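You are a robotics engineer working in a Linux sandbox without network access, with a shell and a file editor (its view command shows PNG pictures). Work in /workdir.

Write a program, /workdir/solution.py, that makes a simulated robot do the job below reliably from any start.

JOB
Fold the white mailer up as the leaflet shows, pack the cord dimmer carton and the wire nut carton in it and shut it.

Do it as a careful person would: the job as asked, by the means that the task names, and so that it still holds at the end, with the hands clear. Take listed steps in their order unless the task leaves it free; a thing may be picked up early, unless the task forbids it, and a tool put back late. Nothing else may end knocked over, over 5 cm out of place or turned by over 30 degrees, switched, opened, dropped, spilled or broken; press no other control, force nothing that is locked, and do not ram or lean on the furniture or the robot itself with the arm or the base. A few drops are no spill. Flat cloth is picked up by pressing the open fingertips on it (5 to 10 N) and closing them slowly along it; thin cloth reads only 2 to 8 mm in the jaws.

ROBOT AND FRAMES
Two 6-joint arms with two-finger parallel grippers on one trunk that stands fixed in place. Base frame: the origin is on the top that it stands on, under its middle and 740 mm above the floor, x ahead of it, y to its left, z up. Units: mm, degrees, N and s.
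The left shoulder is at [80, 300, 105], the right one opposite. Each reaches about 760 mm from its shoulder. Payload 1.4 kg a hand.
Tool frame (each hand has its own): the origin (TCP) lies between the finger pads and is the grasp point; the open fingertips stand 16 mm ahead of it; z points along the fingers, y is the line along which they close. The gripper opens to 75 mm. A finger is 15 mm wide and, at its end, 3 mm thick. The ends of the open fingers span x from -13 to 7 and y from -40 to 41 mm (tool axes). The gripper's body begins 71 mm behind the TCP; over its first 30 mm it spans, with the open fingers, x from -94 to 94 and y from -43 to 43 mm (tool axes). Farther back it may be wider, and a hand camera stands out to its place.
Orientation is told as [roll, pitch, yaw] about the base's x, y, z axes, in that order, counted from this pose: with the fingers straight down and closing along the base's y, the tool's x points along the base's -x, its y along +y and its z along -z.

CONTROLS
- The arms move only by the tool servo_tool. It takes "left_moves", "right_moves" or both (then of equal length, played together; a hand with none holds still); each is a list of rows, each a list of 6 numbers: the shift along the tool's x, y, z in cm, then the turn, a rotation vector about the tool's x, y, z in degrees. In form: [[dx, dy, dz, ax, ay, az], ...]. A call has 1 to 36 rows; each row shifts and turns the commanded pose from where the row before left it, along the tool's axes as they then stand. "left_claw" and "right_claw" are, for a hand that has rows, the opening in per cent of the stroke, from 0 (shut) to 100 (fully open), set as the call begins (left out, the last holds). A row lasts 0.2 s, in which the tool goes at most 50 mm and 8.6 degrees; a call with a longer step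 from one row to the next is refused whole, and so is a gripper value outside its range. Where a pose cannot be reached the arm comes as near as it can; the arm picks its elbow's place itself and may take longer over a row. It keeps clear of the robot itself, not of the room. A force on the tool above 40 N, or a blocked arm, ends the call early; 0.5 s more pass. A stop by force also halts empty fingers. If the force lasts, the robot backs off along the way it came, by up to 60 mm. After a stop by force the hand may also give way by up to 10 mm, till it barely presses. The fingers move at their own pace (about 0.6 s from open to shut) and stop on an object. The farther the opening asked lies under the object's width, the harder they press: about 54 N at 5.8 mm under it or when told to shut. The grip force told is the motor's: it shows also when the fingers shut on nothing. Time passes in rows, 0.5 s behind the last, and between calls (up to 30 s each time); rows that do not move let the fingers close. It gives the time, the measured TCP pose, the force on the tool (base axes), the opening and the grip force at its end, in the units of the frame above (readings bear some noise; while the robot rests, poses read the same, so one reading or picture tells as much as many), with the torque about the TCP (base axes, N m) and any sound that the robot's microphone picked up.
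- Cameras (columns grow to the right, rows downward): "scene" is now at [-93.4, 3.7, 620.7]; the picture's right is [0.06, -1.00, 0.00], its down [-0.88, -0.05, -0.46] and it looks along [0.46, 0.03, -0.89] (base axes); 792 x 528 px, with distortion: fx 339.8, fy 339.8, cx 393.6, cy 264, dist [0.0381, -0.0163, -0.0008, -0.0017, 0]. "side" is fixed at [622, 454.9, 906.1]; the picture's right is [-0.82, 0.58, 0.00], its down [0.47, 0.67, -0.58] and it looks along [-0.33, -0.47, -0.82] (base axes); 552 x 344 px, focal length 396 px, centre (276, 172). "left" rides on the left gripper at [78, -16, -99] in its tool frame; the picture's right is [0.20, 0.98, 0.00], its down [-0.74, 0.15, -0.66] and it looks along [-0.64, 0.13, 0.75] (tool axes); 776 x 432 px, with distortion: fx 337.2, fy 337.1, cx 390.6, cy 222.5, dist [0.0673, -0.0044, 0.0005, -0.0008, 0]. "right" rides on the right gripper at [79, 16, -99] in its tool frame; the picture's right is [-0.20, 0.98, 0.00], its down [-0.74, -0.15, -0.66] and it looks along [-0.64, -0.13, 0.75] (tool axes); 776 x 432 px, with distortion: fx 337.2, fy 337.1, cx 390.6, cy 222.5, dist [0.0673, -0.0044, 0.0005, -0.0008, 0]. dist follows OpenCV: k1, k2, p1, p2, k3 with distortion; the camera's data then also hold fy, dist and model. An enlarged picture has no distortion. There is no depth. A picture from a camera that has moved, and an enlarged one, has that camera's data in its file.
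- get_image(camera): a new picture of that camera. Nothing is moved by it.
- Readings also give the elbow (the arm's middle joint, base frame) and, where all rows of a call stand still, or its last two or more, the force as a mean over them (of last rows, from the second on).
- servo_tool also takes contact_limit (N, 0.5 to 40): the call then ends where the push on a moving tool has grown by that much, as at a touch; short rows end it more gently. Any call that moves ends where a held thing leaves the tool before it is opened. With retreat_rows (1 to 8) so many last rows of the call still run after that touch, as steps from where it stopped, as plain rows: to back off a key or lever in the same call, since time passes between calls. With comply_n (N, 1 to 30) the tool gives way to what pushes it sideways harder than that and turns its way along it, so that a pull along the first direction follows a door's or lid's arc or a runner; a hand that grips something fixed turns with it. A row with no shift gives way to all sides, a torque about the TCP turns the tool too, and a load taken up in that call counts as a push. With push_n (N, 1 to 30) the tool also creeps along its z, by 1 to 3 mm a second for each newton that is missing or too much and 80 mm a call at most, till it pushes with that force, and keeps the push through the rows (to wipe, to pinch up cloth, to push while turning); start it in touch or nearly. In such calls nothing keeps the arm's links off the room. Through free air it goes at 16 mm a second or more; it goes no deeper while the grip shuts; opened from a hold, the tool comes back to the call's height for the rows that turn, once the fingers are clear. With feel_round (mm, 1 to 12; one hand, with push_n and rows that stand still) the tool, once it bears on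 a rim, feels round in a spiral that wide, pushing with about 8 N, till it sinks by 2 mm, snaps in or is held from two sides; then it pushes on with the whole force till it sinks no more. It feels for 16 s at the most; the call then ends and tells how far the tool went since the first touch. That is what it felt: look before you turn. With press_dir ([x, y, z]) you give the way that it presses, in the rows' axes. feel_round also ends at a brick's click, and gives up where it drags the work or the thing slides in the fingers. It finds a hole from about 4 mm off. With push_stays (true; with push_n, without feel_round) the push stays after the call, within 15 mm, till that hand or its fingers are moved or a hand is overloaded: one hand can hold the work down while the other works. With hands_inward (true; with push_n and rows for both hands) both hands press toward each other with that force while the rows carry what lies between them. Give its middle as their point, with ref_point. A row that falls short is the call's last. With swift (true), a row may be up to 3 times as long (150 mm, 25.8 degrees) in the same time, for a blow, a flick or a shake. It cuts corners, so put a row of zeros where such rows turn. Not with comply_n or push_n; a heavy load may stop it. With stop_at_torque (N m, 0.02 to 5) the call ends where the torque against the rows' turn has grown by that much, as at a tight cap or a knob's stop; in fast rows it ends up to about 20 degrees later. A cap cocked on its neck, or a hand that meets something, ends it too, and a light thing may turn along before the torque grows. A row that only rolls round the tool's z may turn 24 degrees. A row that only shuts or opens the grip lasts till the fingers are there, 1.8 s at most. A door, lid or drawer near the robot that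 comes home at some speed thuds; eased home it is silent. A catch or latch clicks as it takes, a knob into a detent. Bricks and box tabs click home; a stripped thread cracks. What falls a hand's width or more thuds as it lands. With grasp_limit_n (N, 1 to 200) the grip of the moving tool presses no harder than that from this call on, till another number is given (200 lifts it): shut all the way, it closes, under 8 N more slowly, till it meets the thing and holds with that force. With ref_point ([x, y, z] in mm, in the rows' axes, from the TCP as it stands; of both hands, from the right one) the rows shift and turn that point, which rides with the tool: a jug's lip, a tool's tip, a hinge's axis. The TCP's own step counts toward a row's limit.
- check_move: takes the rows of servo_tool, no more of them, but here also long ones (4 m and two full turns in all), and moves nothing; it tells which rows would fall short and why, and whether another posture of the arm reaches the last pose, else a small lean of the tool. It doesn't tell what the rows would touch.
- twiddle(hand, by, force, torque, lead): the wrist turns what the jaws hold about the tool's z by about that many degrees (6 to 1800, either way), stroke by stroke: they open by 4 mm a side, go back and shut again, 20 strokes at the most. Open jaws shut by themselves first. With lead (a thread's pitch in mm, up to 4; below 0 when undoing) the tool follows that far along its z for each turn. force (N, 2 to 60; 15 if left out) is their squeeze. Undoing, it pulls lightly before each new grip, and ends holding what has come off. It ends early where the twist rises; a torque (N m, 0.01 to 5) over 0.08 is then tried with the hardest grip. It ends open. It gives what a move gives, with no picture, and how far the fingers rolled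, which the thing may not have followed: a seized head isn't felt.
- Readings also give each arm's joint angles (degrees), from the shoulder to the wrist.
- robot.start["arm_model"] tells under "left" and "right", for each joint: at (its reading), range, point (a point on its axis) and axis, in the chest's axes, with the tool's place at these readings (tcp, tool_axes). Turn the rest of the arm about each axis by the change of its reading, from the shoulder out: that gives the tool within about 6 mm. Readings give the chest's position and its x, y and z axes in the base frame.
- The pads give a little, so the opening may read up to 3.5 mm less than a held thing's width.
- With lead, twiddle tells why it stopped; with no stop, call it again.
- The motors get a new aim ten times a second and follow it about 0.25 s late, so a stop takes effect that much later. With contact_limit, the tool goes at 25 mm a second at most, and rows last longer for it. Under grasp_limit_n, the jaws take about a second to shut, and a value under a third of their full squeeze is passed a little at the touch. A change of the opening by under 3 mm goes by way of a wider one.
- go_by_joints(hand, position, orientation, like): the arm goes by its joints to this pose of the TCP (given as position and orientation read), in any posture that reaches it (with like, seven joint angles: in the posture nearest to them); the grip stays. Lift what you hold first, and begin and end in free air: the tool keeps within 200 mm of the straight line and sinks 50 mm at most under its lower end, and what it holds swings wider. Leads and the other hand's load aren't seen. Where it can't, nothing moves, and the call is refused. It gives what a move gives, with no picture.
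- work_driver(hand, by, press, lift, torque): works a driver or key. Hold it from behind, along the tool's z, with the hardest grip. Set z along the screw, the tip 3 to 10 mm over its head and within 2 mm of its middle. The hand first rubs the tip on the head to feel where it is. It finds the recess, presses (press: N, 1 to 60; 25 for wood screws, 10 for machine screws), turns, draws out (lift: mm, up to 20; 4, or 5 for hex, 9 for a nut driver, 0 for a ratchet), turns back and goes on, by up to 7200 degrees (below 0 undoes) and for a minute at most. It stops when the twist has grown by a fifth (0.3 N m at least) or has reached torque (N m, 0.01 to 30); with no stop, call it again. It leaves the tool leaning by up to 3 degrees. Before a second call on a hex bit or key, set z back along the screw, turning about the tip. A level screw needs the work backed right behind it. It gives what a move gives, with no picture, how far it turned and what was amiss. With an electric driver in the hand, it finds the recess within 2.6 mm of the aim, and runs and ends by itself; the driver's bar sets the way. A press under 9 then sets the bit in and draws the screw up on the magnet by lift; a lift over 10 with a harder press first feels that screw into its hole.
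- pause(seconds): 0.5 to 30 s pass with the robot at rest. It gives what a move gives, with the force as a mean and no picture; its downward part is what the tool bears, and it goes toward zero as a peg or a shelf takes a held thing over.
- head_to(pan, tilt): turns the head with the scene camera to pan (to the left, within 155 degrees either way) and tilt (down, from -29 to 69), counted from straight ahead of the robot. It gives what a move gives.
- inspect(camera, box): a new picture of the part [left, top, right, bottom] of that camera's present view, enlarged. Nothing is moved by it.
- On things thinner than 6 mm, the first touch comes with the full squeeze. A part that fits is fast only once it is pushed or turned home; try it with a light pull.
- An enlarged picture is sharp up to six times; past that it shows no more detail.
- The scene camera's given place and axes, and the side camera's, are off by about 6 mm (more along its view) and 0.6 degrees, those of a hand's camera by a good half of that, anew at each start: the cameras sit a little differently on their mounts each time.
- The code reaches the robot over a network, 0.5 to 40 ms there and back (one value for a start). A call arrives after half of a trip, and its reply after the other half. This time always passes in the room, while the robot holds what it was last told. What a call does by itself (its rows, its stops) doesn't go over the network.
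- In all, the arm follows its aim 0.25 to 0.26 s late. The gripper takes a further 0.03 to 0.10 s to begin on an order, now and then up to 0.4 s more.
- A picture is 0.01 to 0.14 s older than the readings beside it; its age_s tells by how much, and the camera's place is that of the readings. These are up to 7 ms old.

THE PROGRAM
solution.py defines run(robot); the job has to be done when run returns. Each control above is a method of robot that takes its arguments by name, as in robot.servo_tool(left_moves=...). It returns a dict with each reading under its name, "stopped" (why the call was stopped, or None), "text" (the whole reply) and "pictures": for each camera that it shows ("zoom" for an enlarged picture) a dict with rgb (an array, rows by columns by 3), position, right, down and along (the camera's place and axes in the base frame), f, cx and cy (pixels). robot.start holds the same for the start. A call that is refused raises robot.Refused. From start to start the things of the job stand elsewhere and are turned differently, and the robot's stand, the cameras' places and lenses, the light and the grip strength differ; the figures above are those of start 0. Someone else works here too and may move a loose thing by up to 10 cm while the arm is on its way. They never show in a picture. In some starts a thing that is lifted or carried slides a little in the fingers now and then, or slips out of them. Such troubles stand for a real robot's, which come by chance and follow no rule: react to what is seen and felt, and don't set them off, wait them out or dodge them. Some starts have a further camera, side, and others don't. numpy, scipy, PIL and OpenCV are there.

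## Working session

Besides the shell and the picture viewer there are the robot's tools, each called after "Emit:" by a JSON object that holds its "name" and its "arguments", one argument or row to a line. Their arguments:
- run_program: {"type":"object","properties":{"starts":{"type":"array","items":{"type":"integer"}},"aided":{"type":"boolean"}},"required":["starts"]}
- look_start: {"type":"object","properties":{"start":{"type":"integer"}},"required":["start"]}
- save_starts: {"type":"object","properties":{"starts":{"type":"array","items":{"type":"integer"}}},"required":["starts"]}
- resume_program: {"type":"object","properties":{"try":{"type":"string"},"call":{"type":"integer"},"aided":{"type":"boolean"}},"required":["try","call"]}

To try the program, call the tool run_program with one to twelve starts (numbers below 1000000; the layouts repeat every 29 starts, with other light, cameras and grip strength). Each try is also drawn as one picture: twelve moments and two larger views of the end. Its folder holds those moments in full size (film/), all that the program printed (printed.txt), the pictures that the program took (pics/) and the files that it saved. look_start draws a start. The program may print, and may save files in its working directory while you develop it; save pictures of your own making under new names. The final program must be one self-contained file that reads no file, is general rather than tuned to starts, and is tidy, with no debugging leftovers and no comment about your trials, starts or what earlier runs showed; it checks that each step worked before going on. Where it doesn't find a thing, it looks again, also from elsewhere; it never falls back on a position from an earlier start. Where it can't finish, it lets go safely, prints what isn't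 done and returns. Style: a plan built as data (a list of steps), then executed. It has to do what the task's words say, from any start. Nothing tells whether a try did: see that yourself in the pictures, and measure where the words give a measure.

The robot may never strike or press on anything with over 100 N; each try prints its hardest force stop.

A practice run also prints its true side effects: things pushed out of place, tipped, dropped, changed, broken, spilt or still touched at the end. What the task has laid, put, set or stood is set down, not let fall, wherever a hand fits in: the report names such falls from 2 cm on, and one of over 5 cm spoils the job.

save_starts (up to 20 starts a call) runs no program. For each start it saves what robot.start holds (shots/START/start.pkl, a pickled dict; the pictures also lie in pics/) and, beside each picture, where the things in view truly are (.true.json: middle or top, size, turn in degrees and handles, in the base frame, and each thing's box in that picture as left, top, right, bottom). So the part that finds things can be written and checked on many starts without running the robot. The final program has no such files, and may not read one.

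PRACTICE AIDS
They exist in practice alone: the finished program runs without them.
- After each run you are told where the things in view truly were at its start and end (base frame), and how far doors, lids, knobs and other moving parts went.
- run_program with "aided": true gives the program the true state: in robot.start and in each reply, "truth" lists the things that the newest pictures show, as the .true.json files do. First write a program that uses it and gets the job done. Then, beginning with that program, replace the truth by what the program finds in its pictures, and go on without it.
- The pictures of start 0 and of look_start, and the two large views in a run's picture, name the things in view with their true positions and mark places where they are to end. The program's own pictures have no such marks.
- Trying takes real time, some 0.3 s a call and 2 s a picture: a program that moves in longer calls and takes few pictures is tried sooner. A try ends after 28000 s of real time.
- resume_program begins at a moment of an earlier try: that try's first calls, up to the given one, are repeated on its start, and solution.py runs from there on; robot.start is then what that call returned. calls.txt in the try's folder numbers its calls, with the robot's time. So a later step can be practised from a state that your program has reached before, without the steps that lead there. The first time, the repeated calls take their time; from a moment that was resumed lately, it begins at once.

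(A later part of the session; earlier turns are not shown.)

Emit:
{"name": "run_program", "arguments": {
  "starts": [3,32,90,119,27,12,17,14],
  "aided": true
}}

```text
start 3: the program ran to its end; ended at 383 s after 246 calls; force stops 0; side effects: none; picture: runs/096_start3/film.png
truly, at the start (base frame, mm): white mailer middle [398.0, -248.0, 2.0], turned -4.0 degrees; cord dimmer carton middle [732.0, -126.0, 9.0], turned -37.0 degrees; white mailer inside top [398.0, -244.0, 3.0], turned -4.0 degrees; wire nut carton middle [155.0, -43.0, 9.0], turned 110.0 degrees; white mailer front wall middle [393.0, -330.0, 2.0], turned to 0.0 degrees (shut 90.0, open 0.0); mailer leaflet middle [431.0, 191.0, 133.0], turned 13.0 degrees; white mailer right front ear middle [500.0, -336.0, 2.0], turned to -0.0 degrees (shut 90.0, open 0.0); white mailer left front ear middle [286.0, -322.0, 2.0], turned to -0.0 degrees (shut 90.0, open 0.0); white mailer right outer wall middle [518.0, -255.0, 2.0], turned to -0.0 degrees (shut 90.0, open 0.0); white mailer back wall middle [404.0, -165.0, 2.0], turned to -0.0 degrees (shut 90.0, open 0.0); white mailer left outer wall middle [278.0, -240.0, 2.0], turned to -0.0 degrees (shut 90.0, open 0.0); white mailer right wall top middle [553.0, -258.0, 2.0], turned to -0.0 degrees (shut 90.0, open 0.0); white mailer left wall top middle [244.0, -238.0, 2.0], turned to -0.0 degrees (shut 90.0, open 0.0); white mailer right back ear middle [511.0, -173.0, 2.0], turned to 0.0 degrees (shut 90.0, open 0.0); white mailer left back ear middle [296.0, -159.0, 2.0], turned to 0.0 degrees (shut 90.0, open 0.0); white mailer right inner wall middle [587.0, -260.0, 2.0], turned to -0.0 degrees (shut 90.0, open 0.0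)
truly, at the end (base frame, mm): white mailer middle [286.0, -5.0, 2.0], turned 118.0 degrees; cord dimmer carton middle [709.0, -152.0, 25.0], turned -38.0 degrees; white mailer inside top [282.0, -7.0, 3.0], turned 118.0 degrees; wire nut carton middle [21.0, 121.0, 9.0], turned 151.0 degrees; white mailer left lid wing middle [187.0, -170.0, 2.0], turned to 0.3 degrees (shut 90.0, open 0.0); white mailer left back ear middle [264.0, -138.0, 2.0], turned to 0.4 degrees (shut 90.0, open 0.0); white mailer right inner wall middle [198.0, 162.0, 2.0], turned to 0.0 degrees (shut 90.0, open 0.0); white mailer left inner wall middle [374.0, -172.0, 2.0], turned to 0.2 degrees (shut 90.0, open 0.0); white mailer left wall top middle [358.0, -142.0, 2.0], turned to 0.4 degrees (shut 90.0, open 0.0); white mailer right front ear middle [308.0, 128.0, 2.0], turned to 0.2 degrees (shut 90.0, open 0.0); white mailer right wall top middle [213.0, 132.0, 2.0], turned to 0.0 degrees (shut 90.0, open 0.0); white mailer left outer wall middle [342.0, -111.0, 2.0], turned to 0.0 degrees (shut 90.0, open 0.0); white mailer right outer wall middle [230.0, 101.0, 2.0], turned to 0.0 degrees (shut 90.0, open 0.0); white mailer lid middle [140.0, -82.0, 2.0], turned to 0.1 degrees (shut 90.0, open 0.0); white mailer back wall middle [212.0, -44.0, 2.0], turned to -0.0 degrees (shut 90.0, open 0.0); white mailer tuck flap middle [71.0, -118.0, 2.0], turned to 0.3 degrees (shut 90.0, open 0.0)
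truly, parts that move: white mailer front wall turns from 90 (shut) to 0 (open) degrees: 0 at the start, 0 to 0.2 on the way, 0.2 at the end; white mailer right front ear turns from 90 (shut) to 0 (open) degrees: -0 at the start, -0 to 0.2 on the way, 0.2 at the end; white mailer left front ear turns from 90 (shut) to 0 (open) degrees: -0 at the start, -0 to 0.2 on the way, 0.2 at the end; white mailer right outer wall turns from 90 (shut) to 0 (open) degrees: -0 at the start, -0 to 0.1 on the way, 0 at the end; white mailer back wall turns from 90 (shut) to 0 (open) degrees: -0 at the start, -0.2 to -0 on the way, -0 at the end; white mailer left outer wall turns from 90 (shut) to 0 (open) degrees: -0 at the start, -0.1 to 0.2 on the way, 0 at the end; white mailer right wall top turns from 90 (shut) to 0 (open) degrees: -0 at the start, -0 to -0 on the way, 0 at the end; white mailer left wall top turns from 90 (shut) to 0 (open) degrees: -0 at the start, -0.5 to 0.5 on the way, 0.4 at the end
bring the cord dimmer carton within reach: the cord dimmer carton is not seen; trying again
bring the cord dimmer carton within reach: the cord dimmer carton is not seen; trying again
bring the cord dimmer carton within reach: the cord dimmer carton is not seen; trying again
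bring the cord dimmer carton within reach: the cord dimmer carton is not seen; trying again
Stopped: the cord dimmer carton is not seen.
Not done: bring the cord dimmer carton within reach; bring the wire nut carton within reach; break the crease of the front wall; raise the front wall and the back wall; turn the box round; stand the front wall upright; fold the left back ear in; fold the left front ear in; fold the right back ear in; fold the right front ear in; roll the left side wall in; roll the right side wall in; pack the cord dimmer carton; pack the wire nut carton; crease the wings of the lid; fold the left wing square; fold the right wing square; fold the flap; shut the lid; press the lid home; push the box off the place of the leaflet; put the leaflet back.

start 32: the program ran to its end; ended at 379 s after 246 calls; force stops 0; side effects: none; picture: runs/096_start32/film.png
truly, at the start (base frame, mm): white mailer middle [398.0, -248.0, 2.0], turned -4.0 degrees; cord dimmer carton middle [732.0, -126.0, 9.0], turned -37.0 degrees; white mailer inside top [398.0, -244.0, 3.0], turned -4.0 degrees; wire nut carton middle [155.0, -43.0, 9.0], turned 110.0 degrees; white mailer front wall middle [393.0, -330.0, 2.0], turned to 0.0 degrees (shut 90.0, open 0.0); mailer leaflet middle [431.0, 191.0, 133.0], turned 13.0 degrees; white mailer right front ear middle [500.0, -336.0, 2.0], turned to -0.0 degrees (shut 90.0, open 0.0); white mailer left front ear middle [286.0, -322.0, 2.0], turned to -0.0 degrees (shut 90.0, open 0.0); white mailer right outer wall middle [518.0, -255.0, 2.0], turned to -0.0 degrees (shut 90.0, open 0.0); white mailer back wall middle [404.0, -165.0, 2.0], turned to -0.0 degrees (shut 90.0, open 0.0); white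 mailer left outer wall middle [278.0, -240.0, 2.0], turned to -0.0 degrees (shut 90.0, open 0.0); white mailer right wall top middle [553.0, -258.0, 2.0], turned to -0.0 degrees (shut 90.0, open 0.0); white mailer left wall top middle [244.0, -238.0, 2.0], turned to -0.0 degrees (shut 90.0, open 0.0); white mailer right back ear middle [511.0, -173.0, 2.0], turned to 0.0 degrees (shut 90.0, open 0.0); white mailer left back ear middle [296.0, -159.0, 2.0], turned to 0.0 degrees (shut 90.0, open 0.0); white mailer right inner wall middle [587.0, -260.0, 2.0], turned to -0.0 degrees (shut 90.0, open 0.0)
truly, at the end (base frame, mm): white mailer middle [286.0, -5.0, 2.0], turned 117.0 degrees; cord dimmer carton middle [707.0, -149.0, 25.0], turned -38.0 degrees; white mailer inside top [283.0, -6.0, 3.0], turned 117.0 degrees; wire nut carton middle [20.0, 123.0, 9.0], turned 150.0 degrees; white mailer left lid wing middle [186.0, -169.0, 2.0], turned to 0.3 degrees (shut 90.0, open 0.0); white mailer left back ear middle [263.0, -137.0, 2.0], turned to 0.3 degrees (shut 90.0, open 0.0); white mailer right inner wall middle [200.0, 163.0, 2.0], turned to 0.0 degrees (shut 90.0, open 0.0); white mailer left inner wall middle [372.0, -172.0, 2.0], turned to 0.2 degrees (shut 90.0, open 0.0); white mailer left wall top middle [357.0, -142.0, 2.0], turned to 0.3 degrees (shut 90.0, open 0.0); white mailer right front ear middle [310.0, 128.0, 2.0], turned to 0.2 degrees (shut 90.0, open 0.0); white mailer right wall top middle [215.0, 133.0, 2.0], turned to 0.0 degrees (shut 90.0, open 0.0); white mailer left outer wall middle [341.0, -111.0, 2.0], turned to 0.0 degrees (shut 90.0, open 0.0); white mailer right outer wall middle [231.0, 102.0, 2.0], turned to 0.0 degrees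 (shut 90.0, open 0.0); white mailer lid middle [140.0, -80.0, 2.0], turned to 0.2 degrees (shut 90.0, open 0.0); white mailer back wall middle [212.0, -43.0, 2.0], turned to -0.0 degrees (shut 90.0, open 0.0); white mailer tuck flap middle [71.0, -115.0, 2.0], turned to 0.3 degrees (shut 90.0, open 0.0)
truly, parts that move: white mailer front wall turns from 90 (shut) to 0 (open) degrees: 0 at the start, 0 to 0.2 on the way, 0.2 at the end; white mailer right front ear turns from 90 (shut) to 0 (open) degrees: -0 at the start, -0 to 0.2 on the way, 0.2 at the end; white mailer left front ear turns from 90 (shut) to 0 (open) degrees: -0 at the start, -0 to 0.1 on the way, 0.1 at the end; white mailer right outer wall turns from 90 (shut) to 0 (open) degrees: -0 at the start, -0 to -0 on the way, 0 at the end; white mailer back wall turns from 90 (shut) to 0 (open) degrees: -0 at the start, -0.3 to -0 on the way, -0 at the end; white mailer left outer wall turns from 90 (shut) to 0 (open) degrees: -0 at the start, -0.1 to 0.1 on the way, 0 at the end; white mailer right wall top turns from 90 (shut) to 0 (open) degrees: -0 at the start, -0 to -0 on the way, 0 at the end; white mailer left wall top turns from 90 (shut) to 0 (open) degrees: -0 at the start, -0.6 to 0.3 on the way, 0.3 at the end
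bring the cord dimmer carton within reach: the cord dimmer carton is not seen; trying again
bring the cord dimmer carton within reach: the cord dimmer carton is not seen; trying again
bring the cord dimmer carton within reach: the cord dimmer carton is not seen; trying again
bring the cord dimmer carton within reach: the cord dimmer carton is not seen; trying again
Stopped: the cord dimmer carton is not seen.
Not done: bring the cord dimmer carton within reach; bring the wire nut carton within reach; break the crease of the front wall; raise the front wall and the back wall; turn the box round; stand the front wall upright; fold the left back ear in; fold the left front ear in; fold the right back ear in; fold the right front ear in; roll the left side wall in; roll the right side wall in; pack the cord dimmer carton; pack the wire nut carton; crease the wings of the lid; fold the left wing square; fold the right wing square; fold the flap; shut the lid; press the lid home; push the box off the place of the leaflet; put the leaflet back.

start 90: the program ran to its end; ended at 370 s after 242 calls; force stops 0; side effects: none; picture: runs/096_start90/film.png
truly, at the start (base frame, mm): white mailer middle [398.0, -248.0, 2.0], turned -4.0 degrees; cord dimmer carton middle [732.0, -126.0, 9.0], turned -37.0 degrees; white mailer inside top [398.0, -244.0, 3.0], turned -4.0 degrees; wire nut carton middle [155.0, -43.0, 9.0], turned 110.0 degrees; white mailer front wall middle [393.0, -330.0, 2.0], turned to 0.0 degrees (shut 90.0, open 0.0); mailer leaflet middle [431.0, 191.0, 133.0], turned 13.0 degrees; white mailer right front ear middle [500.0, -336.0, 2.0], turned to -0.0 degrees (shut 90.0, open 0.0); white mailer left front ear middle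 [286.0, -322.0, 2.0], turned to -0.0 degrees (shut 90.0, open 0.0); white mailer right outer wall middle [518.0, -255.0, 2.0], turned to -0.0 degrees (shut 90.0, open 0.0); white mailer back wall middle [404.0, -165.0, 2.0], turned to -0.0 degrees (shut 90.0, open 0.0); white mailer left outer wall middle [278.0, -240.0, 2.0], turned to -0.0 degrees (shut 90.0, open 0.0); white mailer right wall top middle [553.0, -258.0, 2.0], turned to -0.0 degrees (shut 90.0, open 0.0); white mailer left wall top middle [244.0, -238.0, 2.0], turned to -0.0 degrees (shut 90.0, open 0.0); white mailer right back ear middle [511.0, -173.0, 2.0], turned to 0.0 degrees (shut 90.0, open 0.0); white mailer left back ear middle [296.0, -159.0, 2.0], turned to 0.0 degrees (shut 90.0, open 0.0); white mailer right inner wall middle [587.0, -260.0, 2.0], turned to -0.0 degrees (shut 90.0, open 0.0)
truly, at the end (base frame, mm): white mailer middle [288.0, -1.0, 2.0], turned 116.0 degrees; cord dimmer carton middle [707.0, -151.0, 25.0], turned -40.0 degrees; white mailer inside top [285.0, -2.0, 3.0], turned 116.0 degrees; wire nut carton middle [21.0, 121.0, 9.0], turned 151.0 degrees; white mailer right inner wall middle [206.0, 170.0, 2.0], turned to 0.0 degrees (shut 90.0, open 0.0); white mailer left lid wing middle [183.0, -162.0, 2.0], turned to 0.4 degrees (shut 90.0, open 0.0); white mailer left inner wall middle [370.0, -171.0, 2.0], turned to 0.2 degrees (shut 90.0, open 0.0); white mailer left back ear middle [261.0, -133.0, 2.0], turned to 0.4 degrees (shut 90.0, open 0.0); white mailer right wall top middle [221.0, 139.0, 2.0], turned to 0.0 degrees (shut 90.0, open 0.0); white mailer right front ear middle [315.0, 132.0, 2.0], turned to 0.2 degrees (shut 90.0, open 0.0); white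 mailer left wall top middle [355.0, -140.0, 2.0], turned to 0.3 degrees (shut 90.0, open 0.0); white mailer right outer wall middle [236.0, 108.0, 2.0], turned to -0.0 degrees (shut 90.0, open 0.0); white mailer left outer wall middle [340.0, -109.0, 2.0], turned to -0.0 degrees (shut 90.0, open 0.0); white mailer lid middle [140.0, -72.0, 2.0], turned to 0.1 degrees (shut 90.0, open 0.0); white mailer right back ear middle [168.0, 61.0, 2.0], turned to -0.0 degrees (shut 90.0, open 0.0); white mailer back wall middle [213.0, -37.0, 2.0], turned to -0.0 degrees (shut 90.0, open 0.0)
truly, parts that move: white mailer front wall turns from 90 (shut) to 0 (open) degrees: 0 at the start, 0 to 0.1 on the way, 0.1 at the end; white mailer right front ear turns from 90 (shut) to 0 (open) degrees: -0 at the start, -0 to 0.2 on the way, 0.2 at the end; white mailer left front ear turns from 90 (shut) to 0 (open) degrees: -0 at the start, -0.1 to 0.1 on the way, 0.1 at the end; white mailer right outer wall turns from 90 (shut) to 0 (open) degrees: -0 at the start, -0 to -0 on the way, -0 at the end; white mailer back wall turns from 90 (shut) to 0 (open) degrees: -0 at the start, -0.4 to -0 on the way, -0 at the end; white mailer left outer wall turns from 90 (shut) to 0 (open) degrees: -0 at the start, -0 to 0.1 on the way, -0 at the end; white mailer right wall top turns from 90 (shut) to 0 (open) degrees: -0 at the start, -0 to -0 on the way, 0 at the end; white mailer left wall top turns from 90 (shut) to 0 (open) degrees: -0 at the start, -0.2 to 0.3 on the way, 0.3 at the end
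bring the cord dimmer carton within reach: the cord dimmer carton is not seen; trying again
bring the cord dimmer carton within reach: the cord dimmer carton is not seen; trying again
bring the cord dimmer carton within reach: the cord dimmer carton is not seen; trying again
bring the cord dimmer carton within reach: the cord dimmer carton is not seen; trying again
Stopped: the cord dimmer carton is not seen.
Not done: bring the cord dimmer carton within reach; bring the wire nut carton within reach; break the crease of the front wall; raise the front wall and the back wall; turn the box round; stand the front wall upright; fold the left back ear in; fold the left front ear in; fold the right back ear in; fold the right front ear in; roll the left side wall in; roll the right side wall in; pack the cord dimmer carton; pack the wire nut carton; crease the wings of the lid; fold the left wing square; fold the right wing square; fold the flap; shut the lid; press the lid home; push the box off the place of the leaflet; put the leaflet back.

start 119: the program ran to its end; ended at 466 s after 307 calls; force stops 2, the hardest at 41 N; side effects: none; picture: runs/096_start119/film.png
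truly, at the start (base frame, mm): white mailer middle [398.0, -248.0, 2.0], turned -4.0 degrees; cord dimmer carton middle [732.0, -126.0, 9.0], turned -37.0 degrees; white mailer inside top [398.0, -244.0, 3.0], turned -4.0 degrees; wire nut carton middle [155.0, -43.0, 9.0], turned 110.0 degrees; white mailer front wall middle [393.0, -330.0, 2.0], turned to 0.0 degrees (shut 90.0, open 0.0); mailer leaflet middle [431.0, 191.0, 133.0], turned 13.0 degrees; white mailer right front ear middle [500.0, -336.0, 2.0], turned to -0.0 degrees (shut 90.0, open 0.0); white mailer left front ear middle [286.0, -322.0, 2.0], turned to -0.0 degrees (shut 90.0, open 0.0); white mailer right outer wall middle [518.0, -255.0, 2.0], turned to -0.0 degrees (shut 90.0, open 0.0); white mailer back wall middle [404.0, -165.0, 2.0], turned to -0.0 degrees (shut 90.0, open 0.0); white mailer left outer wall middle [278.0, -240.0, 2.0], turned to -0.0 degrees (shut 90.0, open 0.0); white mailer right wall top middle [553.0, -258.0, 2.0], turned to -0.0 degrees (shut 90.0, open 0.0); white mailer left wall top middle [244.0, -238.0, 2.0], turned to -0.0 degrees (shut 90.0, open 0.0); white mailer right back ear middle [511.0, -173.0, 2.0], turned to 0.0 degrees (shut 90.0, open 0.0); white mailer left back ear middle [296.0, -159.0, 2.0], turned to 0.0 degrees (shut 90.0, open 0.0); white mailer right inner wall middle [587.0, -260.0, 2.0], turned to -0.0 degrees (shut 90.0, open 0.0)
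truly, at the end (base frame, mm): white mailer middle [286.0, -10.0, 2.0], turned 116.0 degrees; cord dimmer carton middle [704.0, -141.0, 25.0], turned -40.0 degrees; white mailer inside top [282.0, -12.0, 3.0], turned 116.0 degrees; wire nut carton middle [21.0, 120.0, 9.0], turned 150.0 degrees; white mailer left lid wing middle [182.0, -173.0, 2.0], turned to 0.3 degrees (shut 90.0, open 0.0); white mailer left back ear middle [260.0, -143.0, 2.0], turned to 0.0 degrees (shut 90.0, open 0.0); white mailer left inner wall middle [369.0, -179.0, 2.0], turned to 0.0 degrees (shut 90.0, open 0.0); white mailer right inner wall middle [202.0, 159.0, 2.0], turned to 0.5 degrees (shut 90.0, open 0.0); white mailer left wall top middle [354.0, -149.0, 2.0], turned to 0.3 degrees (shut 90.0, open 0.0); white mailer right wall top middle [217.0, 129.0, 2.0], turned to 0.9 degrees (shut 90.0, open 0.0); white mailer right front ear middle [311.0, 122.0, 2.0], turned to 0.2 degrees (shut 90.0, open 0.0); white mailer left outer wall middle [339.0, -118.0, 2.0], turned to 0.0 degrees (shut 90.0, open 0.0); white mailer right outer wall middle [232.0, 98.0, 2.0], turned to 0.0 degrees (shut 90.0, open 0.0); white mailer lid middle [138.0, -83.0, 2.0], turned to 0.0 degrees (shut 90.0, open 0.0); white mailer back wall middle [211.0, -47.0, 2.0], turned to -0.0 degrees (shut 90.0, open 0.0); white mailer tuck flap middle [68.0, -117.0, 2.0], turned to 0.0 degrees (shut 90.0, open 0.0)
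truly, parts that move: white mailer front wall turns from 90 (shut) to 0 (open) degrees: 0 at the start, 0 to 0.2 on the way, 0.2 at the end; white mailer right front ear turns from 90 (shut) to 0 (open) degrees: -0 at the start, -0 to 0.2 on the way, 0.2 at the end; white mailer left front ear turns from 90 (shut) to 0 (open) degrees: -0 at the start, -0.1 to 0.2 on the way, 0.2 at the end; white mailer right outer wall turns from 90 (shut) to 0 (open) degrees: -0 at the start, -0.1 to -0 on the way, 0 at the end; white mailer back wall turns from 90 (shut) to 0 (open) degrees: -0 at the start, -0 to 0.1 on the way, -0 at the end; white mailer left outer wall turns from 90 (shut) to 0 (open) degrees: -0 at the start, -0 to 0.2 on the way, 0 at the end; white mailer right wall top turns from 90 (shut) to 0 (open) degrees: -0 at the start, -0.6 to 1 on the way, 0.9 at the end; white mailer left wall top turns from 90 (shut) to 0 (open) degrees: -0 at the start, -0.2 to 0.3 on the way, 0.3 at the end
draw the blank between the hands: stopped in row 5 (left hand): the force on the tool passed its limit at 41 N (the readings are from after the stop); the commanded pose is now the measured one; trying again
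bring the cord dimmer carton within reach: the cord dimmer carton is gone; trying again
bring the cord dimmer carton within reach: the cord dimmer carton is not seen; trying again
bring the cord dimmer carton within reach: the cord dimmer carton is not seen; trying again
bring the cord dimmer carton within reach: the cord dimmer carton is not seen; trying again
Stopped: the cord dimmer carton is not seen.
Not done: bring the cord dimmer carton within reach; bring the wire nut carton within reach; break the crease of the front wall; raise the front wall and the back wall; turn the box round; stand the front wall upright; fold the left back ear in; fold the left front ear in; fold the right back ear in; fold the right front ear in; roll the left side wall in; roll the right side wall in; pack the cord dimmer carton; pack the wire nut carton; crease the wings of the lid; fold the left wing square; fold the right wing square; fold the flap; shut the lid; press the lid home; push the box off the place of the leaflet; put the leaflet back.

start 27: the program ran to its end; ended at 748 s after 408 calls; force stops 0; side effects: none; picture: runs/096_start27/film.png
truly, at the start (base frame, mm): white mailer middle [267.0, 138.0, 2.0], turned 82.0 degrees; cord dimmer carton middle [170.0, 648.0, 9.0], turned -107.0 degrees; white mailer inside top [263.0, 139.0, 3.0], turned 82.0 degrees; wire nut carton middle [123.0, -71.0, 9.0], turned 157.0 degrees; white mailer right front ear middle [362.0, 234.0, 2.0], turned to -0.0 degrees (shut 90.0, open 0.0); white mailer right inner wall middle [292.0, 326.0, 2.0], turned to -0.0 degrees (shut 90.0, open 0.0); white mailer right wall top middle [287.0, 292.0, 2.0], turned to -0.0 degrees (shut 90.0, open 0.0);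 white mailer right outer wall middle [283.0, 257.0, 2.0], turned to -0.0 degrees (shut 90.0, open 0.0); white mailer front wall middle [349.0, 128.0, 2.0], turned to 0.0 degrees (shut 90.0, open 0.0); white mailer right back ear middle [200.0, 256.0, 2.0], turned to 0.0 degrees (shut 90.0, open 0.0); white mailer back wall middle [184.0, 149.0, 2.0], turned to -0.0 degrees (shut 90.0, open 0.0); white mailer left front ear middle [334.0, 21.0, 2.0], turned to -0.0 degrees (shut 90.0, open 0.0); white mailer right lid wing middle [117.0, 259.0, 2.0], turned to 0.0 degrees (shut 90.0, open 0.0); white mailer left inner wall middle [242.0, -49.0, 2.0], turned to -0.0 degrees (shut 90.0, open 0.0); white mailer left outer wall middle [251.0, 19.0, 2.0], turned to -0.0 degrees (shut 90.0, open 0.0); white mailer left wall top middle [247.0, -15.0, 2.0], turned to -0.0 degrees (shut 90.0, open 0.0)
truly, at the end (base frame, mm): white mailer middle [292.0, 1.0, 2.0], turned -87.0 degrees; cord dimmer carton middle [290.0, 0.0, 12.0], turned 93.0 degrees; white mailer inside top [296.0, 1.0, 3.0], turned -87.0 degrees; wire nut carton middle [290.0, 0.0, 30.0], turned -87.0 degrees; white mailer left wall top middle [288.0, 86.0, 64.0], turned to 92.2 degrees (shut 90.0, open 0.0); white mailer right wall top middle [296.0, -84.0, 64.0], turned to 94.7 degrees (shut 90.0, open 0.0); white mailer left outer wall middle [288.0, 89.0, 33.0], turned to 89.6 degrees (shut 90.0, open 0.0); white mailer right front ear middle [265.0, -86.0, 33.0], turned to 89.4 degrees (shut 90.0, open 0.0); white mailer right outer wall middle [296.0, -88.0, 33.0], turned to 89.6 degrees (shut 90.0, open 0.0); white mailer left front ear middle [258.0, 84.0, 33.0], turned to 89.4 degrees (shut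 90.0, open 0.0); white mailer left inner wall middle [288.0, 82.0, 34.0], turned to 87.2 degrees (shut 90.0, open 0.0); white mailer left lid wing middle [290.0, 77.0, 39.0], turned to 90.9 degrees (shut 90.0, open 0.0); white mailer left back ear middle [316.0, 87.0, 31.0], turned to 89.5 degrees (shut 90.0, open 0.0); white mailer right inner wall middle [296.0, -81.0, 33.0], turned to 84.6 degrees (shut 90.0, open 0.0); white mailer right lid wing middle [297.0, -76.0, 39.0], turned to 90.3 degrees (shut 90.0, open 0.0); white mailer right back ear middle [324.0, -83.0, 31.0], turned to 89.5 degrees (shut 90.0, open 0.0)
truly, parts that move: white mailer right front ear turns from 90 (shut) to 0 (open) degrees: -0 at the start, -35.8 to 148.5 on the way, 89.4 at the end; white mailer right inner wall turns from 90 (shut) to 0 (open) degrees: -0 at the start, -0.1 to 110.2 on the way, 84.6 at the end; white mailer right wall top turns from 90 (shut) to 0 (open) degrees: -0 at the start, -0.8 to 98.7 on the way, 94.7 at the end; white mailer right outer wall turns from 90 (shut) to 0 (open) degrees: -0 at the start, -3.9 to 90.4 on the way, 89.6 at the end; white mailer front wall turns from 90 (shut) to 0 (open) degrees: 0 at the start, -23.6 to 150.5 on the way, 86.8 at the end; white mailer right back ear turns from 90 (shut) to 0 (open) degrees: 0 at the start, 0 to 150.4 on the way, 89.5 at the end; white mailer back wall turns from 90 (shut) to 0 (open) degrees: -0 at the start, -0 to 138 on the way, 91.2 at the end; white mailer left front ear turns from 90 (shut) to 0 (open) degrees: -0 at the start, -35.8 to 148.3 on the way, 89.4 at the end
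The mailer is folded, packed and shut.

start 12: the program ran to its end; ended at 779 s after 420 calls; force stops 0; side effects: none; picture: runs/096_start12/film.png
truly, at the start (base frame, mm): white mailer middle [211.0, 200.0, 2.0], turned 70.0 degrees; cord dimmer carton middle [249.0, 598.0, 9.0], turned -29.0 degrees; white mailer inside top [207.0, 201.0, 3.0], turned 70.0 degrees; wire nut carton middle [15.0, -128.0, 9.0], turned 114.0 degrees; white mailer right front ear middle [323.0, 274.0, 2.0], turned to -0.0 degrees (shut 90.0, open 0.0); white mailer right wall top middle [263.0, 346.0, 2.0], turned to -0.0 degrees (shut 90.0, open 0.0); white mailer right inner wall middle [274.0, 378.0, 2.0], turned to -0.0 degrees (shut 90.0, open 0.0); white mailer right outer wall middle [251.0, 313.0, 2.0], turned to -0.0 degrees (shut 90.0, open 0.0); white mailer front wall middle [288.0, 172.0, 2.0], turned to 0.0 degrees (shut 90.0, open 0.0); white mailer right back ear middle [170.0, 328.0, 2.0], turned to 0.0 degrees (shut 90.0, open 0.0); white mailer left front ear middle [251.0, 71.0, 2.0], turned to -0.0 degrees (shut 90.0, open 0.0); white mailer back wall middle [132.0, 228.0, 2.0], turned to -0.0 degrees (shut 90.0, open 0.0); white mailer left outer wall middle [170.0, 87.0, 2.0], turned to -0.0 degrees (shut 90.0, open 0.0); white mailer right lid wing middle [89.0, 349.0, 2.0], turned to 0.0 degrees (shut 90.0, open 0.0); white mailer left wall top middle [158.0, 54.0, 2.0], turned to -0.0 degrees (shut 90.0, open 0.0); white mailer lid middle [56.0, 255.0, 2.0], turned to -0.0 degrees (shut 90.0, open 0.0)
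truly, at the end (base frame, mm): white mailer middle [288.0, -4.0, 2.0], turned -90.0 degrees; cord dimmer carton middle [282.0, -9.0, 12.0], turned 89.0 degrees; white mailer inside top [292.0, -4.0, 3.0], turned -90.0 degrees; wire nut carton middle [284.0, -5.0, 30.0], turned 90.0 degrees; white mailer right wall top middle [288.0, -89.0, 64.0], turned to 94.2 degrees (shut 90.0, open 0.0); white mailer left wall top middle [287.0, 82.0, 64.0], turned to 91.7 degrees (shut 90.0, open 0.0); white mailer right outer wall middle [288.0, -92.0, 33.0], turned to 89.6 degrees (shut 90.0, open 0.0); white mailer right front ear middle [256.0, -89.0, 33.0], turned to 89.4 degrees (shut 90.0, open 0.0); white mailer left outer wall middle [287.0, 85.0, 33.0], turned to 89.6 degrees (shut 90.0, open 0.0); white mailer right inner wall middle [288.0, -85.0, 33.0], turned to 85.2 degrees (shut 90.0, open 0.0); white mailer left front ear middle [256.0, 81.0, 33.0], turned to 89.4 degrees (shut 90.0, open 0.0); white mailer right lid wing middle [289.0, -80.0, 39.0], turned to 91.1 degrees (shut 90.0, open 0.0); white mailer right back ear middle [316.0, -89.0, 31.0], turned to 89.5 degrees (shut 90.0, open 0.0); white mailer left inner wall middle [287.0, 78.0, 34.0], turned to 87.7 degrees (shut 90.0, open 0.0); white mailer left lid wing middle [289.0, 73.0, 39.0], turned to 90.9 degrees (shut 90.0, open 0.0); white mailer left back ear middle [316.0, 82.0, 31.0], turned to 89.5 degrees (shut 90.0, open 0.0)
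truly, parts that move: white mailer right front ear turns from 90 (shut) to 0 (open) degrees: -0 at the start, -37.1 to 149 on the way, 89.4 at the end; white mailer right wall top turns from 90 (shut) to 0 (open) degrees: -0 at the start, -0.7 to 98.7 on the way, 94.2 at the end; white mailer right inner wall turns from 90 (shut) to 0 (open) degrees: -0 at the start, -0 to 113.5 on the way, 85.2 at the end; white mailer right outer wall turns from 90 (shut) to 0 (open) degrees: -0 at the start, -4.4 to 90.4 on the way, 89.6 at the end; white mailer front wall turns from 90 (shut) to 0 (open) degrees: 0 at the start, -24.4 to 150.8 on the way, 85.6 at the end; white mailer right back ear turns from 90 (shut) to 0 (open) degrees: 0 at the start, 0 to 148.1 on the way, 89.5 at the end; white mailer left front ear turns from 90 (shut) to 0 (open) degrees: -0 at the start, -37.1 to 148.9 on the way, 89.4 at the end; white mailer back wall turns from 90 (shut) to 0 (open) degrees: -0 at the start, -0.1 to 138.4 on the way, 91.2 at the end
The mailer is folded, packed and shut.

start 17: the program ran to its end; ended at 758 s after 422 calls; force stops 2, the hardest at 45 N; side effects: none; picture: runs/096_start17/film.png
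truly, at the start (base frame, mm): white mailer middle [250.0, 75.0, 2.0], turned 70.0 degrees; cord dimmer carton middle [162.0, 519.0, 9.0], turned -173.0 degrees; white mailer inside top [246.0, 76.0, 3.0], turned 70.0 degrees; wire nut carton middle [70.0, -132.0, 9.0], turned -11.0 degrees; white mailer right inner wall middle [314.0, 253.0, 2.0], turned to -0.0 degrees (shut 90.0, open 0.0); white mailer right wall top middle [302.0, 221.0, 2.0], turned to -0.0 degrees (shut 90.0, open 0.0); white mailer right front ear middle [363.0, 149.0, 2.0], turned to -0.0 degrees (shut 90.0, open 0.0); white mailer right outer wall middle [291.0, 188.0, 2.0], turned to -0.0 degrees (shut 90.0, open 0.0); white mailer right back ear middle [210.0, 204.0, 2.0], turned to 0.0 degrees (shut 90.0, open 0.0); white mailer front wall middle [328.0, 47.0, 2.0], turned to 0.0 degrees (shut 90.0, open 0.0); white mailer left front ear middle [290.0, -54.0, 2.0], turned to -0.0 degrees (shut 90.0, open 0.0); white mailer right lid wing middle [129.0, 225.0, 2.0], turned to 0.0 degrees (shut 90.0, open 0.0); white mailer left inner wall middle [186.0, -103.0, 2.0], turned to -0.0 degrees (shut 90.0, open 0.0); white mailer back wall middle [172.0, 103.0, 2.0], turned to -0.0 degrees (shut 90.0, open 0.0); white mailer left wall top middle [198.0, -71.0, 2.0], turned to -0.0 degrees (shut 90.0, open 0.0); white mailer left outer wall middle [209.0, -38.0, 2.0], turned to -0.0 degrees (shut 90.0, open 0.0)
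truly, at the end (base frame, mm): white mailer middle [297.0, 2.0, 2.0], turned -90.0 degrees; cord dimmer carton middle [292.0, 0.0, 12.0], turned 90.0 degrees; white mailer inside top [301.0, 2.0, 3.0], turned -90.0 degrees; wire nut carton middle [291.0, -1.0, 30.0], turned 88.0 degrees; white mailer left wall top middle [297.0, 87.0, 64.0], turned to 91.1 degrees (shut 90.0, open 0.0); white mailer right wall top middle [297.0, -84.0, 64.0], turned to 94.9 degrees (shut 90.0, open 0.0); white mailer left outer wall middle [297.0, 90.0, 33.0], turned to 89.6 degrees (shut 90.0, open 0.0); white mailer left front ear middle [267.0, 87.0, 33.0], turned to 89.4 degrees (shut 90.0, open 0.0); white mailer right outer wall middle [297.0, -87.0, 33.0], turned to 89.6 degrees (shut 90.0, open 0.0); white mailer left inner wall middle [297.0, 83.0, 34.0], turned to 88.2 degrees (shut 90.0, open 0.0); white mailer right front ear middle [266.0, -83.0, 33.0], turned to 89.4 degrees (shut 90.0, open 0.0); white mailer left lid wing middle [299.0, 78.0, 39.0], turned to 90.9 degrees (shut 90.0, open 0.0); white mailer left back ear middle [325.0, 87.0, 31.0], turned to 89.5 degrees (shut 90.0, open 0.0); white mailer right inner wall middle [297.0, -80.0, 33.0], turned to 84.4 degrees (shut 90.0, open 0.0); white mailer right lid wing middle [298.0, -75.0, 39.0], turned to 90.7 degrees (shut 90.0, open 0.0); white mailer right back ear middle [325.0, -84.0, 31.0], turned to 89.5 degrees (shut 90.0, open 0.0)
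truly, parts that move: white mailer right inner wall turns from 90 (shut) to 0 (open) degrees: -0 at the start, -0 to 112.5 on the way, 84.4 at the end; white mailer right wall top turns from 90 (shut) to 0 (open) degrees: -0 at the start, -0.7 to 98.4 on the way, 94.9 at the end; white mailer right front ear turns from 90 (shut) to 0 (open) degrees: -0 at the start, -38.1 to 148.4 on the way, 89.4 at the end; white mailer right outer wall turns from 90 (shut) to 0 (open) degrees: -0 at the start, -4.5 to 90.4 on the way, 89.6 at the end; white mailer right back ear turns from 90 (shut) to 0 (open) degrees: 0 at the start, 0 to 150.6 on the way, 89.5 at the end; white mailer front wall turns from 90 (shut) to 0 (open) degrees: 0 at the start, -26.5 to 151.1 on the way, 86.8 at the end; white mailer left front ear turns from 90 (shut) to 0 (open) degrees: -0 at the start, -38.1 to 148.7 on the way, 89.4 at the end; white mailer right lid wing turns from 90 (shut) to 0 (open) degrees: 0 at the start, -0.6 to 172 on the way, 90.7 at the end
draw the blank between the hands: stopped in row 6 (left hand): the force on the tool passed its limit at 45 N (the readings are from after the stop); the commanded pose is now the measured one; trying again
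The mailer is folded, packed and shut.

start 14: the program ran to its end; ended at 832 s after 451 calls; force stops 0; side effects: none; picture: runs/096_start14/film.png
truly, at the start (base frame, mm): white mailer middle [244.0, 172.0, 2.0], turned 106.0 degrees; cord dimmer carton middle [138.0, 615.0, 9.0], turned -59.0 degrees; white mailer inside top [240.0, 171.0, 3.0], turned 106.0 degrees; wire nut carton middle [94.0, -107.0, 9.0], turned -158.0 degrees; white mailer right front ear middle [292.0, 298.0, 2.0], turned to -0.0 degrees (shut 90.0, open 0.0); white mailer front wall middle [324.0, 195.0, 2.0], turned to 0.0 degrees (shut 90.0, open 0.0); white mailer right outer wall middle [211.0, 287.0, 2.0], turned to -0.0 degrees (shut 90.0, open 0.0); white mailer right wall top middle [201.0, 320.0, 2.0], turned to -0.0 degrees (shut 90.0, open 0.0); white mailer left front ear middle [353.0, 91.0, 2.0], turned to -0.0 degrees (shut 90.0, open 0.0); white mailer right inner wall middle [191.0, 353.0, 2.0], turned to -0.0 degrees (shut 90.0, open 0.0); white mailer right back ear middle [136.0, 252.0, 2.0], turned to 0.0 degrees (shut 90.0, open 0.0); white mailer left outer wall middle [278.0, 57.0, 2.0], turned to -0.0 degrees (shut 90.0, open 0.0); white mailer back wall middle [164.0, 148.0, 2.0], turned to -0.0 degrees (shut 90.0, open 0.0); white mailer left wall top middle [288.0, 23.0, 2.0], turned to -0.0 degrees (shut 90.0, open 0.0); white mailer left inner wall middle [297.0, -9.0, 2.0], turned to -0.0 degrees (shut 90.0, open 0.0); white mailer left back ear middle [196.0, 46.0, 2.0], turned to 0.0 degrees (shut 90.0, open 0.0)
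truly, at the end (base frame, mm): white mailer middle [293.0, -8.0, 2.0], turned -91.0 degrees; cord dimmer carton middle [290.0, -8.0, 12.0], turned 88.0 degrees; white mailer inside top [297.0, -8.0, 3.0], turned -91.0 degrees; wire nut carton middle [291.0, -9.0, 30.0], turned 90.0 degrees; white mailer right wall top middle [291.0, -93.0, 64.0], turned to 94.9 degrees (shut 90.0, open 0.0); white mailer left wall top middle [296.0, 77.0, 65.0], turned to 90.8 degrees (shut 90.0, open 0.0); white mailer right outer wall middle [291.0, -96.0, 33.0], turned to 89.6 degrees (shut 90.0, open 0.0); white mailer right front ear middle [261.0, -92.0, 33.0], turned to 89.4 degrees (shut 90.0, open 0.0); white mailer right inner wall middle [291.0, -89.0, 33.0], turned to 84.4 degrees (shut 90.0, open 0.0); white mailer right lid wing middle [293.0, -84.0, 39.0], turned to 91.0 degrees (shut 90.0, open 0.0); white mailer right back ear middle [320.0, -94.0, 31.0], turned to 89.5 degrees (shut 90.0, open 0.0); white mailer left outer wall middle [296.0, 81.0, 33.0], turned to 89.6 degrees (shut 90.0, open 0.0); white mailer left front ear middle [265.0, 78.0, 33.0], turned to 89.4 degrees (shut 90.0, open 0.0); white mailer left inner wall middle [295.0, 74.0, 34.0], turned to 88.5 degrees (shut 90.0, open 0.0); white mailer left lid wing middle [297.0, 69.0, 39.0], turned to 90.5 degrees (shut 90.0, open 0.0); white mailer left back ear middle [324.0, 77.0, 31.0], turned to 89.5 degrees (shut 90.0, open 0.0)
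truly, parts that move: white mailer right front ear turns from 90 (shut) to 0 (open) degrees: -0 at the start, -42.8 to 149.1 on the way, 89.4 at the end; white mailer front wall turns from 90 (shut) to 0 (open) degrees: 0 at the start, -23.4 to 152.2 on the way, 86.3 at the end; white mailer right outer wall turns from 90 (shut) to 0 (open) degrees: -0 at the start, -3.8 to 90.4 on the way, 89.6 at the end; white mailer right wall top turns from 90 (shut) to 0 (open) degrees: -0 at the start, -0.7 to 98.8 on the way, 94.9 at the end; white mailer left front ear turns from 90 (shut) to 0 (open) degrees: -0 at the start, -42.8 to 149.1 on the way, 89.4 at the end; white mailer right inner wall turns from 90 (shut) to 0 (open) degrees: -0 at the start, -0 to 109.4 on the way, 84.4 at the end; white mailer right back ear turns from 90 (shut) to 0 (open) degrees: 0 at the start, 0 to 151.7 on the way, 89.5 at the end; white mailer left outer wall turns from 90 (shut) to 0 (open) degrees: -0 at the start, -2.2 to 90.4 on the way, 89.6 at the end
raise the front wall and the back wall: the back stands at only 48 degrees; trying again
pack the cord dimmer carton: stopped in row 17 (left hand): the held thing left the tool; the commanded pose is now the measured one; trying again
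The mailer is folded, packed and shut.
```

```bash
cd /workdir; for r in 096_start3 096_start32 096_start90 096_start119; do echo "== $r"; grep -v "TEXT hardest" runs/$r/log.txt | grep -A22 "^STEP 9\|^STEP 8 " | cut -c1-190 | head -28; done; grep -h "STAND\|leant" runs/096_start{3,32,90,119}/log.txt | cut -c1-150; grep -h "STAND" runs/096_start{27,12,17,14}/log.txt
```

```text
== 096_start3
STEP 8 bring the cord dimmer carton within reach t=258.6
 263.9 job.park(swung)                        r [-144 -253  148] lag[ 0  0 -2] F1 w30.2 M(286 -5 2 28 t0) 
 265.4 job.grip(hand, 0)                      r [-144 -253  149] lag[ 1  0 -1] F0 w0.0 M(286 -5 2 28 t0) 
   MOVED mailer leaflet [695.0, 194.0, 133.0] [780.0, 199.0, 133.0] -2.0 0
 269.0 job.reach({hand: raised(T, 40)})       r [ 345 -319   60] lag[ 1 -1 -1] F3 w0.0 M(286 -5 2 28 t0) 
 270.1 job.go(hand, raised(T, 8), T, mm=16)   r [ 345 -320   21] lag[ 0 -2  0] F2 w0.0 M(286 -5 2 28 t0) 
   MOVED cord dimmer carton [732.0, -126.0, 9.0] [709.0, -152.0, 25.0] -38.0 90
 272.9 job.go(hand, arm.loaded(T, -press * Z) r [ 232 -304    2] lag[15 -4 13] F4 w0.0 M(286 -5 2 28 t0) 
 274.3 job.go(hand, path[-1], raised(path[-1] r [ 247 -308   59] lag[ 1 -2 -2] F1 w0.0 M(286 -5 2 28 t0) 
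 277.3 self.park(swung)                       r [-144 -252  149] lag[ 1  1 -1] F1 w0.0 M(286 -5 2 28 t0) 
  SPOT scene cord None (array([ 704., -164.,   25.]), -38.0)
 279.4 self.park(swung)                       r [-266 -357  149] lag[ 1  0 -1] F2 w0.0 M(286 -5 2 28 t0) 
  SPOT scene cord None (array([ 704., -164.,   25.]), -38.0)
 283.5 self.reach({hand: T}, {hand: 75})      l [137 278 150] lag[1 0 0] F2 w75.0 M(286 -5 2 28 t0) 
  SPOT left cord None (array([ 704., -164.,   25.]), -38.0)
 287.1 self.reach({hand: T}, {hand: 75})      r [-197 -330  149] lag[-1  1 -1] F2 w75.0 M(286 -5 2 28 t0) 
  SPOT right cord None (array([ 704., -164.,   25.]), -38.0)
 288.9 self.reach({hand: T}, {hand: 75})      r [-284 -372  149] lag[-2  0 -1] F2 w75.0 M(286 -5 2 28 t0) 
  SPOT right cord None (array([ 704., -164.,   25.]), -38.0)
 291.3 self.reach({hand: T}, {hand: 75})      r [-137 -257  149] lag[-1  1 -1] F1 w75.0 M(286 -5 2 28 t0) 
  SPOT right cord None (array([ 704., -164.,   25.]), -38.0)
 294.2 self.reach({hand: T}, {hand: 75})      r [-380 -372  148] lag[-2  1 -2] F1 w75.0 M(286 -5 2 28 t0) 
  SPOT right cord None (array([ 704., -164.,   25.]), -38.0)
== 096_start32
STEP 8 bring the cord dimmer carton within reach t=256.7
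 261.9 job.park(swung)                        r [-146 -254  148] lag[-1  1 -2] F1 w30.1 M(286 -5 2 27 t0) 
 263.3 job.grip(hand, 0)                      r [-146 -254  149] lag[-1  1 -1] F1 w0.0 M(286 -5 2 27 t0) 
   MOVED mailer leaflet [703.0, 195.0, 133.0] [795.0, 194.0, 133.0] -2.0 0
 267.0 job.reach({hand: raised(T, 40)})       r [ 347 -312   61] lag[-1  1  0] F3 w0.0 M(286 -5 2 27 t0) 
 268.1 job.go(hand, raised(T, 8), T, mm=16)   r [ 345 -312   20] lag[-2  2 -1] F3 w0.0 M(286 -5 2 27 t0) 
   MOVED cord dimmer carton [732.0, -126.0, 9.0] [707.0, -149.0, 25.0] -38.0 90
 270.9 job.go(hand, arm.loaded(T, -press * Z) r [ 232 -298    1] lag[11 -2 13] F5 w0.0 M(286 -5 2 27 t0) 
 272.2 job.go(hand, path[-1], raised(path[-1] r [ 247 -300   60] lag[-1  2 -1] F0 w0.0 M(286 -5 2 27 t0) 
 275.0 self.park(swung)                       r [-146 -253  150] lag[0 2 0] F1 w0.0 M(286 -5 2 27 t0) 
  SPOT scene cord None (array([ 706., -153.,   25.]), -38.0)
 277.1 self.park(swung)                       r [-266 -360  151] lag[1 0 1] F0 w0.0 M(286 -5 2 27 t0) 
  SPOT scene cord None (array([ 706., -153.,   25.]), -38.0)
 281.1 self.reach({hand: T}, {hand: 75})      l [133 277 149] lag[ 0  0 -1] F1 w75.0 M(286 -5 2 27 t0) 
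  SPOT left cord None (array([ 706., -153.,   25.]), -38.0)
 284.7 self.reach({hand: T}, {hand: 75})      r [-199 -333  150] lag[-2  0  0] F1 w75.0 M(286 -5 2 27 t0) 
  SPOT right cord None (array([ 706., -153.,   25.]), -38.0)
 286.4 self.reach({hand: T}, {hand: 75})      r [-285 -375  149] lag[-2  0 -1] F1 w75.0 M(286 -5 2 27 t0) 
  SPOT right cord None (array([ 706., -153.,   25.]), -38.0)
 288.7 self.reach({hand: T}, {hand: 75})      r [-138 -258  150] lag[-1  1  0] F0 w75.0 M(286 -5 2 27 t0) 
  SPOT right cord None (array([ 706., -153.,   25.]), -38.0)
 291.5 self.reach({hand: T}, {hand: 75})      r [-381 -376  150] lag[-3  0  0] F1 w75.0 M(286 -5 2 27 t0) 
  SPOT right cord None (array([ 706., -153.,   25.]), -38.0)
== 096_start90
STEP 8 bring the cord dimmer carton within reach t=245.6
 250.9 job.park(swung)                        r [-141 -262  150] lag[0 0 0] F1 w29.8 M(288 -1 2 26 t0) 
 252.3 job.grip(hand, 0)                      r [-141 -263  149] lag[ 0 -1 -1] F1 w0.0 M(288 -1 2 26 t0) 
   MOVED mailer leaflet [574.0, 195.0, 133.0] [789.0, 194.0, 133.0] -2.0 0
 256.0 job.reach({hand: raised(T, 40)})       r [ 350 -307   59] lag[-1  0 -2] F3 w0.0 M(288 -1 2 26 t0) 
 257.1 job.go(hand, raised(T, 8), T, mm=16)   r [ 351 -307   20] lag[-1  0 -1] F1 w0.0 M(288 -1 2 26 t0) 
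   MOVED cord dimmer carton [732.0, -126.0, 9.0] [707.0, -151.0, 25.0] -40.0 90
 259.9 job.go(hand, arm.loaded(T, -press * Z) r [ 238 -295    1] lag[14 -2 12] F4 w0.0 M(288 -1 2 26 t0) 
 261.2 job.go(hand, path[-1], raised(path[-1] r [ 251 -298   60] lag[-1  0 -1] F1 w0.0 M(288 -1 2 26 t0) 
 264.0 self.park(swung)                       r [-141 -262  151] lag[0 0 1] F1 w0.0 M(288 -1 2 26 t0) 
  SPOT scene cord None (array([ 704., -160.,   25.]), -40.0)
 266.1 self.park(swung)                       r [-258 -370  150] lag[2 0 0] F0 w0.0 M(288 -1 2 26 t0) 
  SPOT scene cord None (array([ 704., -160.,   25.]), -40.0)
 270.4 self.reach({hand: T}, {hand: 75})      l [121 279 150] lag[-1  1  0] F1 w74.8 M(288 -1 2 26 t0) 
  SPOT left cord None (array([ 704., -160.,   25.]), -40.0)
 274.1 self.reach({hand: T}, {hand: 75})      r [-191 -343  148] lag[ 0 -1 -2] F1 w75.0 M(288 -1 2 26 t0) 
  SPOT right cord None (array([ 704., -160.,   25.]), -40.0)
 275.8 self.reach({hand: T}, {hand: 75})      r [-274 -386  151] lag[0 0 1] F1 w75.0 M(288 -1 2 26 t0) 
  SPOT right cord None (array([ 704., -160.,   25.]), -40.0)
 278.0 self.reach({hand: T}, {hand: 75})      r [-132 -268  150] lag[ 0 -2  0] F1 w75.0 M(288 -1 2 26 t0) 
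  SPOT right cord None (array([ 704., -160.,   25.]), -40.0)
 280.9 self.reach({hand: T}, {hand: 75})      r [-370 -391  151] lag[ 0 -1  1] F1 w75.0 M(288 -1 2 26 t0) 
  SPOT right cord None (array([ 704., -160.,   25.]), -40.0)
== 096_start119
STEP 8 bring the cord dimmer carton within reach t=293.9
 298.9 job.park(swung)                        r [-140 -256  150] lag[ 0 -1  0] F1 w30.2 M(286 -10 2 26 t0) 
 300.3 job.grip(hand, 0)                      r [-140 -255  149] lag[ 0 -1  0] F0 w0.0 M(286 -10 2 26 t0) 
   MOVED mailer leaflet [699.0, 197.0, 133.0] [773.0, 196.0, 133.0] -2.0 0
 303.9 job.reach({hand: raised(T, 40)})       r [ 354 -303   62] lag[-1  0  1] F2 w0.0 M(286 -10 2 26 t0) 
 305.0 job.go(hand, raised(T, 8), T, mm=16)   r [ 353 -304   21] lag[-1 -1  0] F1 w0.0 M(286 -10 2 26 t0) 
 307.7 job.go(hand, arm.loaded(T, -press * Z) r [ 240 -290    1] lag[13 -3 13] F4 w0.0 M(286 -10 2 26 t0) 
 309.0 job.go(hand, path[-1], raised(path[-1] r [ 254 -292   60] lag[-1  0 -1] F1 w0.0 M(286 -10 2 26 t0) 
 311.8 self.park(swung)                       r [-140 -253  148] lag[ 0  2 -2] F1 w0.0 M(286 -10 2 26 t0) 
  SPOT scene cord (array([ 728., -127.,    0.]), -36) (array([ 728., -123.,    9.]), -38.0)
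 313.2 job.grip(hand, 0)                      r [-140 -253  148] lag[ 0  2 -2] F1 w0.0 M(286 -10 2 26 t0) 
 316.8 job.reach({hand: raised(T, 40)})       r [ 352 -301   62] lag[-2 -2  1] F4 w0.0 M(286 -10 2 26 t0) 
 317.9 job.go(hand, raised(T, 8), T, mm=16)   r [ 353 -301   23] lag[-2 -1  2] F2 w0.0 M(286 -10 2 26 t0) 
 320.6 job.go(hand, arm.loaded(T, -press * Z) r [ 240 -286    1] lag[13 -2 13] F4 w0.0 M(286 -10 2 26 t0) 
 321.9 job.go(hand, path[-1], raised(path[-1] r [ 254 -289   59] lag[-1  0 -2] F2 w0.0 M(286 -10 2 26 t0) 
 324.7 self.park(swung)                       r [-140 -254  149] lag[ 0  1 -1] F1 w0.0 M(286 -10 2 26 t0) 
  SPOT scene cord (array([ 729., -125.,    0.]), -37) (array([ 728., -120.,    9.]), -39.0)
 326.2 job.grip(hand, 0)                      r [-140 -254  149] lag[ 0  1 -1] F1 w0.0 M(286 -10 2 26 t0) 
 330.0 job.reach({hand: raised(T, 40)})       r [ 354 -299   63] lag[-2  0  2] F1 w0.0 M(286 -10 2 26 t0) 
 331.1 job.go(hand, raised(T, 8), T, mm=16)   r [ 354 -299   22] lag[-2  0  1] F3 w0.0 M(286 -10 2 26 t0) 
 333.8 job.go(hand, arm.loaded(T, -press * Z) r [ 242 -286    1] lag[14 -3 13] F5 w0.0 M(286 -10 2 26 t0) 
 335.1 job.go(hand, path[-1], raised(path[-1] r [ 255 -288   60] lag[-2  0 -1] F1 w0.0 M(286 -10 2 26 t0) 
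 337.9 self.park(swung)                       r [-140 -255  151] lag[ 0 -1  1] F1 w0.0 M(286 -10 2 26 t0) 
  STAND left (array([433., 189.]), 13) ([431.0, 191.0, 133.0], 13.0, 0)
  STAND left (array([424., 186.]), 13) ([431.0, 191.0, 133.0], 13.0, 0)
  STAND left (array([541., 190.]), 6) ([555.0, 194.0, 133.0], 7.0, 0)
  STAND left (array([698., 190.]), 0) ([695.0, 194.0, 133.0], 1.0, 0)
  STAND left (array([782., 195.]), -2) ([695.0, 194.0, 133.0], 1.0, 0)
  STAND left (array([418., 183.]), 14) ([431.0, 191.0, 133.0], 13.0, 0)
  STAND left (array([418., 183.]), 14) ([431.0, 191.0, 133.0], 13.0, 0)
  STAND left (array([553., 192.]), 7) ([575.0, 199.0, 133.0], 6.0, 0)
  STAND left (array([692., 190.]), 2) ([703.0, 195.0, 133.0], 2.0, 0)
  STAND left (array([783., 190.]), -2) ([703.0, 195.0, 133.0], 2.0, 0)
  STAND left (array([408., 188.]), 14) ([431.0, 191.0, 133.0], 13.0, 0)
  STAND left (array([408., 188.]), 14) ([431.0, 191.0, 133.0], 13.0, 0)
  STAND left (array([566., 209.]), 6) ([574.0, 195.0, 133.0], 6.0, 0)
  STAND left (array([763., 196.]), -2) ([574.0, 195.0, 133.0], 6.0, 0)
  STAND left (array([420., 188.]), 13) ([431.0, 191.0, 133.0], 13.0, 0)
  STAND left (array([437., 191.]), 13) ([431.0, 191.0, 133.0], 13.0, 0)
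  STAND left (array([525., 193.]), 8) ([542.0, 195.0, 133.0], 7.0, 0)
  STAND left (array([707., 202.]), 1) ([699.0, 197.0, 133.0], 1.0, 0)
  STAND left (array([785., 202.]), -2) ([699.0, 197.0, 133.0], 1.0, 0)
  STAND left None None
  STAND right None None
  STAND left None None
  STAND right None None
  STAND left None None
  STAND right None None
  STAND left None None
  STAND right None None
```

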